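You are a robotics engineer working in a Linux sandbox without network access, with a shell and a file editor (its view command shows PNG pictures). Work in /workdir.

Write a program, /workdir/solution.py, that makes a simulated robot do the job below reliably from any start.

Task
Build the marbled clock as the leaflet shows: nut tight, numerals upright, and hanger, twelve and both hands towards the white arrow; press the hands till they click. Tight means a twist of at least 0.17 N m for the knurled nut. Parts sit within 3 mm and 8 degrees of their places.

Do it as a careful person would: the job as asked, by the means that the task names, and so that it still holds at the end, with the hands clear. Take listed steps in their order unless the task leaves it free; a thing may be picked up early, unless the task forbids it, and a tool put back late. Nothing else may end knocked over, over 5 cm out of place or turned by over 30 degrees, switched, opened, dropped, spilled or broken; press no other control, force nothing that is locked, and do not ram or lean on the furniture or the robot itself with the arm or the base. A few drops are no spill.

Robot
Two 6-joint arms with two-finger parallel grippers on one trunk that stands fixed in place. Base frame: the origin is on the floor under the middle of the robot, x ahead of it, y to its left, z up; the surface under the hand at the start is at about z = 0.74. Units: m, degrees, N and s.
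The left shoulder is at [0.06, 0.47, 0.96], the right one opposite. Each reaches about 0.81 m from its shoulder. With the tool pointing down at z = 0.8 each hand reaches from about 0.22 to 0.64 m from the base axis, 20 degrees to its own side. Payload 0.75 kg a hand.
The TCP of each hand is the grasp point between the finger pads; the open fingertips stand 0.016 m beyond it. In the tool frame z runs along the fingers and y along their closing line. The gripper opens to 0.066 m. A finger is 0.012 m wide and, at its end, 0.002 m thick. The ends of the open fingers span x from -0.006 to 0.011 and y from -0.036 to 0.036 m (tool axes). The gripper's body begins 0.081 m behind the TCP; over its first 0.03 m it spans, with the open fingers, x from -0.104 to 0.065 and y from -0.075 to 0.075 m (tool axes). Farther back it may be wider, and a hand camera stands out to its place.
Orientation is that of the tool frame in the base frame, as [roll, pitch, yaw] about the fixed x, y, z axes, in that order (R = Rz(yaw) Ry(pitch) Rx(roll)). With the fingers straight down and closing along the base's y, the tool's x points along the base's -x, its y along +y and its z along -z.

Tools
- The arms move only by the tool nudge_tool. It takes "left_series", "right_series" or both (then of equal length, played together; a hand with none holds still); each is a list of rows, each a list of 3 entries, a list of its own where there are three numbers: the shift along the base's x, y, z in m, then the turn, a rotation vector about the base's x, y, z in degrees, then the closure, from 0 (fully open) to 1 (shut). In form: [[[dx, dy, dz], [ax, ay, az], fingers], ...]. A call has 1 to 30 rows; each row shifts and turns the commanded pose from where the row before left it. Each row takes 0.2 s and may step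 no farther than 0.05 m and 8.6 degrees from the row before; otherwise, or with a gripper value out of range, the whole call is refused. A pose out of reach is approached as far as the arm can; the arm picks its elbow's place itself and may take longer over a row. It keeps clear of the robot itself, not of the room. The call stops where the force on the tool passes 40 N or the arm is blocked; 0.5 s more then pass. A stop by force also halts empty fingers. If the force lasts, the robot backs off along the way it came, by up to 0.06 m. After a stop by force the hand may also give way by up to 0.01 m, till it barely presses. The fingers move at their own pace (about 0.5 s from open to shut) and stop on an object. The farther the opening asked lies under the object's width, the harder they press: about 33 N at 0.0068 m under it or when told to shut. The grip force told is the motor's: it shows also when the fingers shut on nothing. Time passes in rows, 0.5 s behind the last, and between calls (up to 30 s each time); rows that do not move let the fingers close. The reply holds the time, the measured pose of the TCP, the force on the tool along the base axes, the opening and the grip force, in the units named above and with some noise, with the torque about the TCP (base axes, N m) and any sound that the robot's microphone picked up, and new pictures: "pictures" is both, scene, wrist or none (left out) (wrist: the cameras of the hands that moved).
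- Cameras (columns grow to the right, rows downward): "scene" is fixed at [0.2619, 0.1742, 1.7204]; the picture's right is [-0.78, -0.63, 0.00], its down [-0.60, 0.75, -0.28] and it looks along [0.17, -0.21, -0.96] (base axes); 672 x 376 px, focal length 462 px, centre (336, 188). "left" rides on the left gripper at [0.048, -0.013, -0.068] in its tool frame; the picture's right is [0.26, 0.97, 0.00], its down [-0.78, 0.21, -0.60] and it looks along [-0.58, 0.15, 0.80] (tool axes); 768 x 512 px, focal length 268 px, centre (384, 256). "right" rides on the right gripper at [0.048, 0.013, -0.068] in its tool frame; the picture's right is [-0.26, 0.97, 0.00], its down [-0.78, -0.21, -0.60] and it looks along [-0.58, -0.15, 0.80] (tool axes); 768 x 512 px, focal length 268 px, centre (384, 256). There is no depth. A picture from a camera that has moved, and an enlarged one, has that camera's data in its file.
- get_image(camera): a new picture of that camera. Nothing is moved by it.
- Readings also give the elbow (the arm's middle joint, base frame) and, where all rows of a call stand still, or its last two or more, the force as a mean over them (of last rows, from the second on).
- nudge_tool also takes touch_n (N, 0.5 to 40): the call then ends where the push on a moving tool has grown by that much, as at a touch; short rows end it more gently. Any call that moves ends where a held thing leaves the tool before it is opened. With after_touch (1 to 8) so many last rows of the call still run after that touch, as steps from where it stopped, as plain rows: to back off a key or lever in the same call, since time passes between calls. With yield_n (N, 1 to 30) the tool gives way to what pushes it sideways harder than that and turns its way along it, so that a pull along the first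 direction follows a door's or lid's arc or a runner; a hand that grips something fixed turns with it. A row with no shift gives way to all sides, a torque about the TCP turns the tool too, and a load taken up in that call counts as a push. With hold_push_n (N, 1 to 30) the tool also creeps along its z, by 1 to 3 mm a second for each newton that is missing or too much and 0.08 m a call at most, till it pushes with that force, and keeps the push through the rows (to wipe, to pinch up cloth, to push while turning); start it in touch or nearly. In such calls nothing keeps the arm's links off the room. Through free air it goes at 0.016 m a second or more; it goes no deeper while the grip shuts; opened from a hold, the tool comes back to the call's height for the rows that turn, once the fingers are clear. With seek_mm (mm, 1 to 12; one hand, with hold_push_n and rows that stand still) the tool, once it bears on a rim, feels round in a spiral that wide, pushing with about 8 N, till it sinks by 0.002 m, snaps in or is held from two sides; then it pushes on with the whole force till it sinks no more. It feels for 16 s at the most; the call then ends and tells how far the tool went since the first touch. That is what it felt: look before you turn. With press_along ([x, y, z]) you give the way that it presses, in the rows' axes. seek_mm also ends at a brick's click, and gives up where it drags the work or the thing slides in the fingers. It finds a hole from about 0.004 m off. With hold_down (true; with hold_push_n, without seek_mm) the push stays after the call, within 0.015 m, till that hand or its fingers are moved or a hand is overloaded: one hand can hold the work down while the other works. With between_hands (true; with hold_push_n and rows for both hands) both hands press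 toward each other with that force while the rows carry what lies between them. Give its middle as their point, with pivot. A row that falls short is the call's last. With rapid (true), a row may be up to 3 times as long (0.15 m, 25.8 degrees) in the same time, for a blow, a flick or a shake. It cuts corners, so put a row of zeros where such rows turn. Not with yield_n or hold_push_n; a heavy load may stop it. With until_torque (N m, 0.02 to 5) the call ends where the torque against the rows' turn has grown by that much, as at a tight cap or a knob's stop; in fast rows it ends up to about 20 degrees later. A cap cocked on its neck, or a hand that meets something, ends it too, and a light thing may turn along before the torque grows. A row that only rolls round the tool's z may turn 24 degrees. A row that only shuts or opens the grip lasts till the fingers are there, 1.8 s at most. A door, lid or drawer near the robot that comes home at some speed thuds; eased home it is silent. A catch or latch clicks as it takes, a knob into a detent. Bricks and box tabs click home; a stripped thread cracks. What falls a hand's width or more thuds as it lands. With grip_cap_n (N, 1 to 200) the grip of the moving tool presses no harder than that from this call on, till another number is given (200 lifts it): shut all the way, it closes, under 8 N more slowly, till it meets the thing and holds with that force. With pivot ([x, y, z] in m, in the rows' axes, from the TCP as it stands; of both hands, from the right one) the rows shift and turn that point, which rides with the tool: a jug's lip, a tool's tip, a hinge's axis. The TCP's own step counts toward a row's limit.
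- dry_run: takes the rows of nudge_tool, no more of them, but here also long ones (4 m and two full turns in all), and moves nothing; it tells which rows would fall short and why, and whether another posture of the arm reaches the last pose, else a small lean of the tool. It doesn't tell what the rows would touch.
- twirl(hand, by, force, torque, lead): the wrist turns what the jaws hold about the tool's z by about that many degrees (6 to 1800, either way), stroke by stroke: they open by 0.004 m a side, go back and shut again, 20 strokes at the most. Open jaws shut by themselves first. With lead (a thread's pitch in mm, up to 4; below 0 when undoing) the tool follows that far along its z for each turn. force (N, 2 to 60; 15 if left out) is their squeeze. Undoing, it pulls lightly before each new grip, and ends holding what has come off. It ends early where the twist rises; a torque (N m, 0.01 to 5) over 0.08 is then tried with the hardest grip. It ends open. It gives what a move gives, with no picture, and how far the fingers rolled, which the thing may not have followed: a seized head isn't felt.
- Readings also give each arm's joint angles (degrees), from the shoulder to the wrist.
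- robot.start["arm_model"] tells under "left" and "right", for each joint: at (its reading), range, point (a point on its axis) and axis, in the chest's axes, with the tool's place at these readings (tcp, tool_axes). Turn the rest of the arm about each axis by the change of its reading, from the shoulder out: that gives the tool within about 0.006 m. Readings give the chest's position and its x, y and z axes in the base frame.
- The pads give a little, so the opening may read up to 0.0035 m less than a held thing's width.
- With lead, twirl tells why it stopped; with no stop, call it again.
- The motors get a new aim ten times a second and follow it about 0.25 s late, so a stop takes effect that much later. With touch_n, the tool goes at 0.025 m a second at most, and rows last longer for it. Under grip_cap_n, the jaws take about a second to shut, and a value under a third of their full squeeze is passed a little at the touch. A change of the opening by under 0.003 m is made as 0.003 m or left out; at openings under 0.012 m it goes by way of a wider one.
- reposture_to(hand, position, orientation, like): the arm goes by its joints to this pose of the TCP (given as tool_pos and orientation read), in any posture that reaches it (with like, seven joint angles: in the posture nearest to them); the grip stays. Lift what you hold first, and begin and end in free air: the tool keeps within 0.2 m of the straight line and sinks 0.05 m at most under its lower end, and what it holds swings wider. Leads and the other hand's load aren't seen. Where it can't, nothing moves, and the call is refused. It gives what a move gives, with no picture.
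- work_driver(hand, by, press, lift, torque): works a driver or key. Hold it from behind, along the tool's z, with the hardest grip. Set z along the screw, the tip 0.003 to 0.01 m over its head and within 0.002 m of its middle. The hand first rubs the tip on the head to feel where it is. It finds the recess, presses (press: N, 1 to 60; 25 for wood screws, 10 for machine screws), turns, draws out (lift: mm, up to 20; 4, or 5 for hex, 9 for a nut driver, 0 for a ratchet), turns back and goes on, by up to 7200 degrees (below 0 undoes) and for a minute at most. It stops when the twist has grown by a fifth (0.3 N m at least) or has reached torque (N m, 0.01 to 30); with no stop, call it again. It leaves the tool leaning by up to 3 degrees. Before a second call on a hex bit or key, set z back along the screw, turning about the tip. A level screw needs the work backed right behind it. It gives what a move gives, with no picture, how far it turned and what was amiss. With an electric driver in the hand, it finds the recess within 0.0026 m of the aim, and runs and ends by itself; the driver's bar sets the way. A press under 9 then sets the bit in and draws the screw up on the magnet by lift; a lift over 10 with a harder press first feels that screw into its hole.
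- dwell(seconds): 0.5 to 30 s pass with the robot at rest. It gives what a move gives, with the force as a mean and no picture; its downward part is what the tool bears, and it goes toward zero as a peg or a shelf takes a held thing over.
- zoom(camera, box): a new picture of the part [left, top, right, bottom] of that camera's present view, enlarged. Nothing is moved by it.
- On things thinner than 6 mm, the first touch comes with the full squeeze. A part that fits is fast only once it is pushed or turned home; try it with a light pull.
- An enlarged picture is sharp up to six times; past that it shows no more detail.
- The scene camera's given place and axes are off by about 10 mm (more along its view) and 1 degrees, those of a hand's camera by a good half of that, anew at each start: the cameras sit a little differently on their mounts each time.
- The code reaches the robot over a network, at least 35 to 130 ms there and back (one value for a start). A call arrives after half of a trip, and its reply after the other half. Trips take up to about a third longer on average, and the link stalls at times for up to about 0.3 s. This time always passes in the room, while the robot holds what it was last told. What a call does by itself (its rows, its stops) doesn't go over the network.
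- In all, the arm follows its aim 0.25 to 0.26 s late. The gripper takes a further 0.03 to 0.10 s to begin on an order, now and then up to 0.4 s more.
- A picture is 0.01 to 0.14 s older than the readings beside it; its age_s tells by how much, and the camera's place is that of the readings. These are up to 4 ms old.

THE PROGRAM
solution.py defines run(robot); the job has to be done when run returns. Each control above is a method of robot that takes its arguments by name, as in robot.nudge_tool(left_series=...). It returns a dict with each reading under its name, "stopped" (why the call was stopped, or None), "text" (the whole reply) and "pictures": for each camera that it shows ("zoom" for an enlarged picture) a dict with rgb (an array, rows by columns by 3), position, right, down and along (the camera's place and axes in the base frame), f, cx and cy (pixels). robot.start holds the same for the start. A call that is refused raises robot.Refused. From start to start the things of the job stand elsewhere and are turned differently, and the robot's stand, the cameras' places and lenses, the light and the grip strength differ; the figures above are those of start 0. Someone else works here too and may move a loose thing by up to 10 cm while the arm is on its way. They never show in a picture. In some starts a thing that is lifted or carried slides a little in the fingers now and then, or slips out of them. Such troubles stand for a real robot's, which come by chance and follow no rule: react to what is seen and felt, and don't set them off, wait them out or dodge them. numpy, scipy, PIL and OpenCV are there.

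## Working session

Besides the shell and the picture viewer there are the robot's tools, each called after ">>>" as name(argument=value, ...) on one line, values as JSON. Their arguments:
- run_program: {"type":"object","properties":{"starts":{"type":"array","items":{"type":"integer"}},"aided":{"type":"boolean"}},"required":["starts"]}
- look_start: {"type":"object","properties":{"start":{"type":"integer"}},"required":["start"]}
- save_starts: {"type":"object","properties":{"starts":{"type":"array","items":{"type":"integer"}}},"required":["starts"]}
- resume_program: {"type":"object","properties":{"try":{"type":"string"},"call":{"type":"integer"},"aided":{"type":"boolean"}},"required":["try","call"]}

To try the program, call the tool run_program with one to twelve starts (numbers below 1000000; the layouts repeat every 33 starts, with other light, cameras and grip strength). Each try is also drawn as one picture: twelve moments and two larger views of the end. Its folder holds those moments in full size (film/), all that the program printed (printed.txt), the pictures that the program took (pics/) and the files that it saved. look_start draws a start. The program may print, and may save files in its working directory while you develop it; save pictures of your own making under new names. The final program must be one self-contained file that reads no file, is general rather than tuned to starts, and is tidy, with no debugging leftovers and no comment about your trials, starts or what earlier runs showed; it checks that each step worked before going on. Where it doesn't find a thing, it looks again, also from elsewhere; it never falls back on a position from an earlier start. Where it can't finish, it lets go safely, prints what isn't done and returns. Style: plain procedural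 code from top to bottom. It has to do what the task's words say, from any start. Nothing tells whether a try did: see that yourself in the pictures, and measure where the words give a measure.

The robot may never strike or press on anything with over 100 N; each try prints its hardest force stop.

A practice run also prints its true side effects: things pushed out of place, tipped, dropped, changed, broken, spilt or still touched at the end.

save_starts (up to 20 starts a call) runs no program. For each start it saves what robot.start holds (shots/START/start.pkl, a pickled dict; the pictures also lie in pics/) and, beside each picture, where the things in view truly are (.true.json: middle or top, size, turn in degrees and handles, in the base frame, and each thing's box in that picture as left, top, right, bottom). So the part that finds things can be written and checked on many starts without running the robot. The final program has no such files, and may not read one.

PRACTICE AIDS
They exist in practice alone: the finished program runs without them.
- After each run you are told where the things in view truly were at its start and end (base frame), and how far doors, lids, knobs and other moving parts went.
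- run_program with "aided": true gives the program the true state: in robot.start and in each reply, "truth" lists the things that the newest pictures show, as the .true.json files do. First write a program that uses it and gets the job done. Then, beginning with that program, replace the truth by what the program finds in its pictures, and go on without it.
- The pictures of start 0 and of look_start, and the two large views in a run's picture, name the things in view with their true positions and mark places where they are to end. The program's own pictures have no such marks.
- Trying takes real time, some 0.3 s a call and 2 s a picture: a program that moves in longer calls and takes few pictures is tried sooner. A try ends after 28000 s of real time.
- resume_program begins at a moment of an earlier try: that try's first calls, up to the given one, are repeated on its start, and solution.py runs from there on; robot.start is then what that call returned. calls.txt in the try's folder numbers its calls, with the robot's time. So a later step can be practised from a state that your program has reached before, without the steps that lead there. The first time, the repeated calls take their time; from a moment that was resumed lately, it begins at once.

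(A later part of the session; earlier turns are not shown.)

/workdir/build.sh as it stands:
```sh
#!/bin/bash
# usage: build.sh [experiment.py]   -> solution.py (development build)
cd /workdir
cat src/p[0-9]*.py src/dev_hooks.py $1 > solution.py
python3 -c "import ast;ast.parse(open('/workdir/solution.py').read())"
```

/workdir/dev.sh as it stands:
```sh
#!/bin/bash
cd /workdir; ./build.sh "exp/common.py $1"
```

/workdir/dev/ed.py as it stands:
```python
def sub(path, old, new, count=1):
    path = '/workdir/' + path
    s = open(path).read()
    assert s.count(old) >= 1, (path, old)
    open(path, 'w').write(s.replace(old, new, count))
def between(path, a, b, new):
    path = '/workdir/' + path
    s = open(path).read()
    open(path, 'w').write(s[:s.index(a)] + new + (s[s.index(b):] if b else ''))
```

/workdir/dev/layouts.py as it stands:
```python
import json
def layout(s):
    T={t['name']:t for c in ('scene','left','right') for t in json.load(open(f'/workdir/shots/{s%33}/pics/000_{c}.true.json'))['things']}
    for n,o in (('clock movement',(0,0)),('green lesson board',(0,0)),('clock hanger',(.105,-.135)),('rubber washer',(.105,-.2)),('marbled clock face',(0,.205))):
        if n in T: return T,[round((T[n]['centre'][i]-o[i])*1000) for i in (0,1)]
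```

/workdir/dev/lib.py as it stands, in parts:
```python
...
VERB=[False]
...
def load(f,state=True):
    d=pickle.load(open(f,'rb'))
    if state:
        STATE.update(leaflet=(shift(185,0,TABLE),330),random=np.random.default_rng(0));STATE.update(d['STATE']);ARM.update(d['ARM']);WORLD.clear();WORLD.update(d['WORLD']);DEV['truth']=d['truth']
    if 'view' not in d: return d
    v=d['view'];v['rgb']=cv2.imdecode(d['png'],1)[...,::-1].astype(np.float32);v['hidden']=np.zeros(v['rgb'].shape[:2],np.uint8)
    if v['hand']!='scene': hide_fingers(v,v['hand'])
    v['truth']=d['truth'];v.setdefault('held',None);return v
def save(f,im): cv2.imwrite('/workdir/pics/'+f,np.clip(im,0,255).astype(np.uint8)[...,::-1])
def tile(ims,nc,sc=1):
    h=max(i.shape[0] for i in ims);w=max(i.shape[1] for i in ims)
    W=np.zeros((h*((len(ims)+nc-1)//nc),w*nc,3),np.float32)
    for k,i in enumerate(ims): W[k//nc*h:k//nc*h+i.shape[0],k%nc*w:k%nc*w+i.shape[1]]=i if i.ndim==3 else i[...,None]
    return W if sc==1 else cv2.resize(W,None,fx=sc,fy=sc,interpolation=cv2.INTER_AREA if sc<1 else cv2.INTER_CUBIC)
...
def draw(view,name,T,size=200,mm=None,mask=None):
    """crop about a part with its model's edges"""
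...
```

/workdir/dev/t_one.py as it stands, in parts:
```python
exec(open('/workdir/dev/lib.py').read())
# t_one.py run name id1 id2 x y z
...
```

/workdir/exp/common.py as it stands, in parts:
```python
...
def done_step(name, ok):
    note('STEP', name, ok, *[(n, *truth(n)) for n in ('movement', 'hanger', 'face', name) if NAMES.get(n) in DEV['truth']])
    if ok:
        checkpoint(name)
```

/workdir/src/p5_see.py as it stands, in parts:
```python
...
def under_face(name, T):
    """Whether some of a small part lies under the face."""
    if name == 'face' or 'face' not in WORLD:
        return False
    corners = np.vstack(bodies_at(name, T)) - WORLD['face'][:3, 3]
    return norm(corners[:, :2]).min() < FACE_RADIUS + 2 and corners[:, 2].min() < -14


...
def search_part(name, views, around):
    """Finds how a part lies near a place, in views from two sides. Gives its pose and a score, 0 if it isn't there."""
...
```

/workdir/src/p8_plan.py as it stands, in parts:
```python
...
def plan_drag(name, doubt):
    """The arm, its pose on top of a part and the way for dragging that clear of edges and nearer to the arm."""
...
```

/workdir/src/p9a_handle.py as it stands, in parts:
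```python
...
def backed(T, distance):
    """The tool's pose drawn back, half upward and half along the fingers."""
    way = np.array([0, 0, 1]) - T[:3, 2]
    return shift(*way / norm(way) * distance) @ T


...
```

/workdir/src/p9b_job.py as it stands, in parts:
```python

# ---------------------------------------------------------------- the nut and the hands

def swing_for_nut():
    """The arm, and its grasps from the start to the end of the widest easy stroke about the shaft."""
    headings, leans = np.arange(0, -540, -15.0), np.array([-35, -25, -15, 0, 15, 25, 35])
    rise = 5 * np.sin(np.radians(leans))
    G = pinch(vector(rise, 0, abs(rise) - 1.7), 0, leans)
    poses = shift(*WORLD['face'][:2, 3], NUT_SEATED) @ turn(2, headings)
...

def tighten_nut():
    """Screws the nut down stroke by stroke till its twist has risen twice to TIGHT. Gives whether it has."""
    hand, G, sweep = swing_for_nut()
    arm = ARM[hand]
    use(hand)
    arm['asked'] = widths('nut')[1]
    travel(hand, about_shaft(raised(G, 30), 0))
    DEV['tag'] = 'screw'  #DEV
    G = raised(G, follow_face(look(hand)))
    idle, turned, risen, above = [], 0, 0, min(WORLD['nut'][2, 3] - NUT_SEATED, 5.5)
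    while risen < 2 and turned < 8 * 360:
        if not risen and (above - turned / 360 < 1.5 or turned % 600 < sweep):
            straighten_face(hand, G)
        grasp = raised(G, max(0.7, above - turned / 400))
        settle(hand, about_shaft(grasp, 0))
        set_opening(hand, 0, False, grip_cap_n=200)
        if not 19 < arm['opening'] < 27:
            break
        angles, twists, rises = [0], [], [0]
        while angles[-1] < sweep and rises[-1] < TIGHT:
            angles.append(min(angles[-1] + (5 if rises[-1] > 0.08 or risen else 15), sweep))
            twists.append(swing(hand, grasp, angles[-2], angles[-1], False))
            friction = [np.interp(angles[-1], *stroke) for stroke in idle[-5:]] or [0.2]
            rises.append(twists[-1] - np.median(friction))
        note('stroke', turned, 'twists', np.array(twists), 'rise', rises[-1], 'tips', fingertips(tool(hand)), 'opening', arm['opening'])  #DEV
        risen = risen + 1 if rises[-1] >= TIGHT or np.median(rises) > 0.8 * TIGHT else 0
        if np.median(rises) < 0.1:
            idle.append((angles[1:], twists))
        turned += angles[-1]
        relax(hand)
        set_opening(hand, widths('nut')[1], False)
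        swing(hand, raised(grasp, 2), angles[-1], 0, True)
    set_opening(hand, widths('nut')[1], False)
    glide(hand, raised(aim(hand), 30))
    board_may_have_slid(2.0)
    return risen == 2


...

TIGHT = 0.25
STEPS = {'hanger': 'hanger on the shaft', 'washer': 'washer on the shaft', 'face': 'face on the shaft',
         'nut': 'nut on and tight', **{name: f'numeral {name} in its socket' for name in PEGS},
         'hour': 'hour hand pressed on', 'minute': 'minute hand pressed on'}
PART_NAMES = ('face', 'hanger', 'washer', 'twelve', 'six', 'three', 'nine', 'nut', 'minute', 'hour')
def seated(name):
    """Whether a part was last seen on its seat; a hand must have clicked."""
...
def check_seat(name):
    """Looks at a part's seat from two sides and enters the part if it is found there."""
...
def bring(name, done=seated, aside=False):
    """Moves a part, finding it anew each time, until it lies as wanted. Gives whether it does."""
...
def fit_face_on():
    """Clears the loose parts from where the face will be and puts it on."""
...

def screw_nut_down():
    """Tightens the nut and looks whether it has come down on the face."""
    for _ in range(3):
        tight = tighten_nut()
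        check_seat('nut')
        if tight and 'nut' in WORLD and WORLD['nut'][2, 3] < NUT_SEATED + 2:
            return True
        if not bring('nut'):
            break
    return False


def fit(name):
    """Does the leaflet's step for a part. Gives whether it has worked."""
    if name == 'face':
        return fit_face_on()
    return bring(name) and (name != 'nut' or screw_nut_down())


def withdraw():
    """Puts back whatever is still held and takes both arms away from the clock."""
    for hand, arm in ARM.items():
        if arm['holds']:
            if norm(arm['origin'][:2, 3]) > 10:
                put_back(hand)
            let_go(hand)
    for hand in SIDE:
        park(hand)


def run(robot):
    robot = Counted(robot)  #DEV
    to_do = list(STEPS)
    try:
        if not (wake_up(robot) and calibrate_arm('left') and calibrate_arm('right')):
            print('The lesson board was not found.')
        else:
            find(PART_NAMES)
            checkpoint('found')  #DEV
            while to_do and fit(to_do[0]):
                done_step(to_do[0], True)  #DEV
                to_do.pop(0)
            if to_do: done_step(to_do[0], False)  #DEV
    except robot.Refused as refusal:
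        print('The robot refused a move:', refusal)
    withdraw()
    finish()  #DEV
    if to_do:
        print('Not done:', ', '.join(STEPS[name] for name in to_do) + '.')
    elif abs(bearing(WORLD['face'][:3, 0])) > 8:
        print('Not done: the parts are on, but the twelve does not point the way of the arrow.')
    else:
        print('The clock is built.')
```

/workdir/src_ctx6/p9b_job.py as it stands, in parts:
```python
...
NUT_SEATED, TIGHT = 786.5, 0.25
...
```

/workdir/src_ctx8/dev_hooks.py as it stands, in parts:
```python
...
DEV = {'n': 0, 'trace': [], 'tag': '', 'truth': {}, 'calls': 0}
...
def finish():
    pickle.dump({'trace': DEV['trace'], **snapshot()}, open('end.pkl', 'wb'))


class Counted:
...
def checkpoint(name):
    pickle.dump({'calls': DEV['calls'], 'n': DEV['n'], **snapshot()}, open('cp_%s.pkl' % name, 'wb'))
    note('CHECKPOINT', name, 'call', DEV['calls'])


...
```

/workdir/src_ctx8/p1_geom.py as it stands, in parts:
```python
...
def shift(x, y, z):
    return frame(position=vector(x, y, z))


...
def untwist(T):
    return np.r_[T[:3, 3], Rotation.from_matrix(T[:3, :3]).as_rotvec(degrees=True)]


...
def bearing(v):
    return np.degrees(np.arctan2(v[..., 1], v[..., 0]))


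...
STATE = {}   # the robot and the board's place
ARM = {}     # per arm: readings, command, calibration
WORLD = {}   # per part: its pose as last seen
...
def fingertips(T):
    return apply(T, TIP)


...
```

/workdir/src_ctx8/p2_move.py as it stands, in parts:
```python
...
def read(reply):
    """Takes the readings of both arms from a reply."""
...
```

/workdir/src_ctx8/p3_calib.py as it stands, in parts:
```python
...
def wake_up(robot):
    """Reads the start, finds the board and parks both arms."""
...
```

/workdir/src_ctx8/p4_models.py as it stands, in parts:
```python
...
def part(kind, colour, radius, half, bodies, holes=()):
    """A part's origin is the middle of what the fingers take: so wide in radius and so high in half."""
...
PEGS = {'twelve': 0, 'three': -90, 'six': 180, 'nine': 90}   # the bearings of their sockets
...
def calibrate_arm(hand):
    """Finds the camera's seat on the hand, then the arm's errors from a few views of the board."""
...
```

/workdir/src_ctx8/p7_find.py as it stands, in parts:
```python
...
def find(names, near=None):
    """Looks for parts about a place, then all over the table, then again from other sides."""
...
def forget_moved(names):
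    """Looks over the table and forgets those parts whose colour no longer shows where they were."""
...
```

```bash
cd /workdir && cat > /tmp/e2.py <<'EOF'
import sys; sys.path.insert(0,'/workdir/dev')
from ed import *
sub('src/p9b_job.py', '''def tighten_nut():
    """Screws the nut down stroke by stroke till its twist has risen twice to TIGHT. Gives whether it has."""
    hand, G, sweep = swing_for_nut()
    arm = ARM[hand]
''', '''def tighten_nut(hand, G, sweep, idle):
    """Screws the nut down stroke by stroke till its twist has risen twice by TIGHT over that of the idle strokes.

    Gives whether it has, and how far it was turned.
    """
    arm = ARM[hand]
''')
sub('src/p9b_job.py', "    idle, turned, risen, above = [], 0, 0, min(", "    turned, risen, above = 0, 0, min(")
sub('src/p9b_job.py', "        while angles[-1] < sweep and rises[-1] < TIGHT:\n", "        while angles[-1] < sweep and rises[-1] < TIGHT and arm['opening'] > 19:\n")
sub('src/p9b_job.py', '''        risen = risen + 1 if rises[-1] >= TIGHT or np.median(rises) > 0.8 * TIGHT else 0
        if np.median(rises) < 0.1:
            idle.append((angles[1:], twists))
        turned += angles[-1]
''', '''        slipped_off = arm['opening'] <= 19 and max(rises) > 0.8 * TIGHT
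        risen = risen + 1 if rises[-1] >= TIGHT or np.median(rises) > 0.8 * TIGHT or slipped_off else 0
        if max(rises) < 0.15:
            idle.append((angles[1:], twists))
        turned += angles[-1]
''')
sub('src/p9b_job.py', "    return risen == 2\n", "    return risen == 2, turned\n")
between('src/p9b_job.py', 'def screw_nut_down():', 'def withdraw():', '''def screw_nut_down():
    """Tightens the nut and checks, by the turns that it took or else by its height, that it is down on the face."""
    stroke, idle, turned = swing_for_nut(), [], 0
    for _ in range(3):
        tight, angle = tighten_nut(*stroke, idle)
        turned += angle
        if tight and turned > NUT_TURNS * 360:
            WORLD['nut'] = shift(*WORLD['face'][:2, 3], NUT_SEATED)
            return True
        check_seat('nut')
        if tight and 'nut' in WORLD and WORLD['nut'][2, 3] < NUT_SEATED + 3:
            return True
        if not bring('nut'):
            break
    return False


def pegs_still_in():
    """Looks whether all numerals are still in their sockets, and puts back any that is not."""
    forget_moved(PEGS)
    return all(bring(name) for name in PEGS)


def fit(name):
    """Does the leaflet's step for a part. Gives whether it has worked."""
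    if name == 'face':
        return fit_face_on()
    if name == 'hour' and not pegs_still_in():
        return False
    return bring(name) and (name != 'nut' or screw_nut_down())


''')
sub('src/p9b_job.py', "TIGHT = 0.25\n", "")
sub('src/p9b_job.py', '''# ---------------------------------------------------------------- the nut and the hands

''', '''# ---------------------------------------------------------------- the nut and the hands

TIGHT = 0.25      # N m
NUT_TURNS = 4.5   # the nut needs more than these to come down its thread


''')
between('src/p9b_job.py', 'def run(robot):', None, '''def build():
    """Goes through the leaflet's steps. Gives what is not done."""
    to_do = list(STEPS)
    try:
        if find_board_and_parts():
            checkpoint('found')  #DEV
            while to_do and fit(to_do[0]):
                done_step(to_do[0], True)  #DEV
                to_do.pop(0)
            if to_do: done_step(to_do[0], False)  #DEV
            if not to_do:
                pegs_still_in()
    except STATE['robot'].Refused as refusal:
        print('The robot refused a move:', refusal)
    return [STEPS[name] for name in STEPS if name in to_do or name in PEGS and not (name in WORLD and seated(name))]


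def run(robot):
    robot = Counted(robot)  #DEV
    wake_up(robot)
    to_do = build()
    withdraw()
    finish()  #DEV
    if to_do:
        print('Not done:', ', '.join(to_do) + '.')
    elif abs(bearing(WORLD['face'][:3, 0])) > 8:
        print('Not done: the parts are on, but the twelve does not point the way of the arrow.')
    else:
        print('The clock is built.')
''')
EOF
python3 /tmp/e2.py; cat dev/t_one.py dev/lib.py | head -80; grep -n "search nut\|try nut\|pic.*inspect_nut" runs/043_start13/notes.txt | cut -c1-200 | head -20
```

```text
exec(open('/workdir/dev/lib.py').read())
# t_one.py run name id1 id2 x y z
VERB[0]=True
vs=[load('/workdir/runs/%s/v%03d.pkl'%(sys.argv[1],int(i))) for i in sys.argv[3:5]]
WORLD.pop(sys.argv[2],None)
T,s=search_part(sys.argv[2],vs,np.array([float(v) for v in sys.argv[5:8]]))
print(untwist(T))
save('a.png',tile([draw(v,sys.argv[2],T,400) for v in vs],2))
import glob, os, sys, json
exec(''.join(open(f).read() for f in sorted(glob.glob('/workdir/src/p[0-9]*.py'))+['/workdir/src/dev_hooks.py']))
VERB=[False]
def note(*a):
    if VERB[0]: print(*[round(float(x), 2) if isinstance(x, (float, np.floating)) else x for x in a])
def load(f,state=True):
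    d=pickle.load(open(f,'rb'))
    if state:
        STATE.update(leaflet=(shift(185,0,TABLE),330),random=np.random.default_rng(0));STATE.update(d['STATE']);ARM.update(d['ARM']);WORLD.clear();WORLD.update(d['WORLD']);DEV['truth']=d['truth']
    if 'view' not in d: return d
    v=d['view'];v['rgb']=cv2.imdecode(d['png'],1)[...,::-1].astype(np.float32);v['hidden']=np.zeros(v['rgb'].shape[:2],np.uint8)
    if v['hand']!='scene': hide_fingers(v,v['hand'])
    v['truth']=d['truth'];v.setdefault('held',None);return v
def save(f,im): cv2.imwrite('/workdir/pics/'+f,np.clip(im,0,255).astype(np.uint8)[...,::-1])
def tile(ims,nc,sc=1):
    h=max(i.shape[0] for i in ims);w=max(i.shape[1] for i in ims)
    W=np.zeros((h*((len(ims)+nc-1)//nc),w*nc,3),np.float32)
    for k,i in enumerate(ims): W[k//nc*h:k//nc*h+i.shape[0],k%nc*w:k%nc*w+i.shape[1]]=i if i.ndim==3 else i[...,None]
    return W if sc==1 else cv2.resize(W,None,fx=sc,fy=sc,interpolation=cv2.INTER_AREA if sc<1 else cv2.INTER_CUBIC)
def dots(im,uv,col=(255,0,255),r=1.0,k=1):
    for u,v in np.reshape(uv,(-1,2)):
        if abs(u)<3000 and abs(v)<3000: cv2.circle(im,(int(((u+.5)*k-.5)*16),int(((v+.5)*k-.5)*16)),int(r*16),col,-1,cv2.LINE_AA,4)
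    return im
def label(im,t,col=(255,255,0)):
    im=np.ascontiguousarray(np.clip(im,0,255).astype(np.uint8));cv2.putText(im,str(t),(3,14),0,0.45,(0,0,0),3,cv2.LINE_AA);cv2.putText(im,str(t),(3,14),0,0.45,col,1,cv2.LINE_AA);return im
def flat(view,T,x0,x1,y0,y1,k=8,grid=5):
    """resample the plane z=0 of frame T; x to the right, y up"""
    xs=x0+(np.arange((x1-x0)*k)+.5)/k;ys=y1-(np.arange((y1-y0)*k)+.5)/k
    X=np.stack(np.broadcast_arrays(xs[None,:],ys[:,None],0.),-1)
    im=np.ascontiguousarray(np.clip(sample(view['rgb'],project(view,apply(T,X))),0,255).astype(np.uint8))
    if grid:
        o=im.copy()
        for x in range(int(np.ceil(x0/grid))*grid,x1,grid):
            cv2.line(o,(int((x-x0)*k),0),(int((x-x0)*k),9999),(0,255,255),1)
            if x%(2*grid)==0: cv2.putText(im,str(x),(int((x-x0)*k)+1,10),0,.35,(255,255,0),1);cv2.putText(o,str(x),(int((x-x0)*k)+1,10),0,.35,(255,255,0),1)
        for y in range(int(np.ceil(y0/grid))*grid,y1,grid):
            cv2.line(o,(0,int((y1-y)*k)),(9999,int((y1-y)*k)),(0,255,255),1)
            if y%(2*grid)==0: cv2.putText(im,str(y),(0,int((y1-y)*k)-1),0,.35,(255,255,0),1);cv2.putText(o,str(y),(0,int((y1-y)*k)-1),0,.35,(255,255,0),1)
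        im=cv2.addWeighted(im,.65,o,.35,0)
    return im

def draw(view,name,T,size=200,mm=None,mask=None):
    """crop about a part with its model's edges"""
    k=pixels_per_mm(view,T[:3,3]);mm=mm or (70 if PARTS[name]['kind'] in('plate','pointer') else 42)
    c=project(view,apply(T,np.vstack(PARTS[name]['bodies']).max(0)/2+np.vstack(PARTS[name]['bodies']).min(0)/2));z=size/(mm*k)
    M=np.array([[z,0,size/2-z*c[0]],[0,z,size/2-z*c[1]]])
    src=view['rgb'] if mask is None else view['rgb']*(.4+.6*mask[...,None])
    im=np.ascontiguousarray(cv2.warpAffine(blur(src,max(.01,.4/z)),M,(size,size)).astype(np.uint8))
    cam=inverse(T)@view['camera'];P=np.vstack([outline(view,PARTS[name]['bodies'],cam,1.5*k)[0],face_rims(name,cam[:3,3])[::2,:3]])
    dots(im,project(view,P,cam)*z+M[:,2],(255,0,255),.7)
    dots(im,project(view,np.array([[6,0,PARTS[name]['half']]]),cam)*z+M[:,2],(0,0,255),2)
    return im
75: 158.9 search nut [-104.04   28.18  761.24] tilt 24.49 outline 0.45 share 0.26 gap -2.99 0.33 0.49
85: 166.6 search nut [ 25.53  77.66 760.16] tilt 18.37 outline 0.61 share 0.38 gap -3.33 0.35 0.65
87: 166.6 try nut [104.68  33.2  757.  ] 0.69
88: 171.0 pic 40 right inspect_nut
90: 171.0 pic 41 right inspect_nut
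91: 173.2 pic 42 right inspect_nut
93: 173.2 pic 43 right inspect_nut
94: 173.2 search nut [104.39  34.34 756.51] tilt 0.0 outline 1.0 share 0.89 gap 0.24 0.89 1.39
257: 414.5 pic 98 left inspect_nut
259: 414.5 pic 99 left inspect_nut
260: 417.1 pic 100 left inspect_nut
262: 417.1 pic 101 left inspect_nut
263: 417.1 search nut [-118.98  -75.15  756.51] tilt 0.0 outline 1.0 share 0.73 gap 0.95 0.74 1.23
326: 514.6 pic 119 left inspect_nut
328: 514.6 pic 120 left inspect_nut
329: 516.8 pic 121 left inspect_nut
331: 516.8 pic 122 left inspect_nut
332: 516.8 search nut [-88.23 -45.12 741.74] tilt 0.0 outline 0.0 share 0.02 gap -14.76 0.02 -0.37
337: 522.0 try nut [-121.66  107.63  757.  ] 0.66
338: 525.4 pic 125 left inspect_nut
```

```bash
cd /workdir && cat > /tmp/e3.py <<'EOF'
import sys; sys.path.insert(0,'/workdir/dev')
from ed import *
sub('src/p9b_job.py', "        if max(rises) < 0.15:\n", "        if np.median(rises) < 0.1 and not risen and arm['opening'] > 19:\n")
between('src/p9b_job.py', 'def build():', None, '''def build(to_do):
    """Goes through the leaflet's steps in their order, and strikes each off the list once it has worked."""
    find(PART_NAMES)
    checkpoint('found')  #DEV
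    while to_do and fit(to_do[0]):
        done_step(to_do[0], True)  #DEV
        to_do.pop(0)
    if to_do: done_step(to_do[0], False)  #DEV
    if not to_do and not pegs_still_in():
        to_do += [name for name in PEGS if name not in WORLD or not seated(name)]


def run(robot):
    robot = Counted(robot)  #DEV
    to_do = list(STEPS)
    try:
        if wake_up(robot) and calibrate_arm('left') and calibrate_arm('right'):
            build(to_do)
        else:
            print('The green board was not found.')
    except robot.Refused as refusal:
        print('The robot refused a move:', refusal)
    withdraw()
    finish()  #DEV
    if to_do:
        print('Not done:', ', '.join(STEPS[name] for name in to_do) + '.')
    elif abs(bearing(WORLD['face'][:3, 0])) > 8:
        print('Not done: the parts are on, but the twelve does not point the way of the arrow.')
    else:
        print('The clock is built.')
''')
EOF
python3 /tmp/e3.py; awk '$1>514' runs/043_start13/notes.txt | grep "search nut\|try nut\|pic.*inspect_nut" | cut -c1-170 | head -40
```

```text
 514.6 pic 119 left inspect_nut
 514.6 pic 120 left inspect_nut
 516.8 pic 121 left inspect_nut
 516.8 pic 122 left inspect_nut
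 516.8 search nut [-88.23 -45.12 741.74] tilt 0.0 outline 0.0 share 0.02 gap -14.76 0.02 -0.37
 522.0 try nut [-121.66  107.63  757.  ] 0.66
 525.4 pic 125 left inspect_nut
 525.4 pic 126 left inspect_nut
 527.9 pic 127 left inspect_nut
 527.9 pic 128 left inspect_nut
 527.9 search nut [-121.5   103.58  761.47] tilt 25.72 outline 0.54 share 0.31 gap -3.55 0.28 0.53
 527.9 try nut [-120.62   45.04  757.  ] 0.95
 530.4 pic 129 left inspect_nut
 530.4 pic 130 left inspect_nut
 533.0 pic 131 left inspect_nut
 533.0 pic 132 left inspect_nut
 533.0 search nut [-120.73   43.32  761.31] tilt 25.02 outline 0.51 share 0.3 gap -2.75 0.27 0.53
 565.1 try nut [-121.91   42.11  757.  ] 0.81
 567.9 pic 137 left inspect_nut
 567.9 pic 138 left inspect_nut
 570.0 pic 139 left inspect_nut
 570.0 pic 140 left inspect_nut
 570.0 search nut [-117.84   43.54  761.42] tilt 25.88 outline 0.54 share 0.29 gap -2.81 0.29 0.54
 570.0 try nut [-122.99  104.02  757.  ] 0.85
 573.1 pic 141 left inspect_nut
 573.1 pic 142 left inspect_nut
 575.4 pic 143 left inspect_nut
 575.4 pic 144 left inspect_nut
 575.4 search nut [-118.52  104.59  761.27] tilt 24.51 outline 0.56 share 0.33 gap -3.64 0.32 0.56
 575.4 try nut [-94.16  10.23 786.  ] 1.84
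 579.0 pic 145 left inspect_nut
 579.0 pic 146 left inspect_nut
 581.1 pic 147 left inspect_nut
 581.1 pic 148 left inspect_nut
 581.1 search nut [-82.67  -5.25 758.25] tilt 0.0 outline 0.79 share 0.55 gap -28.23 0.75 0.26
 581.1 try nut [-93.12 -22.82 786.  ] 1.97
 584.5 pic 149 left inspect_nut
 584.5 pic 150 left inspect_nut
 586.7 pic 151 left inspect_nut
 586.7 pic 152 left inspect_nut
```

```bash
cd /workdir && cat > /tmp/t1.py <<'EOF'
exec(open('/workdir/dev/lib.py').read())
VERB[0]=True
vs=[load('/workdir/runs/043_start13/v%03d.pkl'%i) for i in (146,148)]
WORLD.pop('nut',None)
T,s=search_part('nut',vs,np.array([-94.16,10.23,786]))
print(untwist(T),s, under_face('nut',T))
WORLD['nut']=T
h,G,way=plan_drag('nut',0)
print(h,way,fingertips(T@G), fingertips(backed(T@G,28)))
save('a.png',tile([draw(v,'nut',T,400) for v in vs],2))
EOF
python3 /tmp/t1.py
```

```text
search nut [-82.1   -5.7  756.53] tilt 0.0 outline 0.79 share 0.57 gap 1.76 0.71 1.03
[-82.1   -5.7  756.53  -0.     0.    -5.32] 1.0316820483457438 True
plan drag nut left 16.84 1.83 [-17.22 -41.57   0.  ] 110.0 -45
left [-17.22 -41.57   0.  ] [-88.27  -9.03 764.56] [-91.94   1.04 790.43]
```

```bash
cd /workdir && ./dev.sh && grep -n "STATE\['origin'\]" solution.py; wc -l solution.py
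```

```text
2364 solution.py
```

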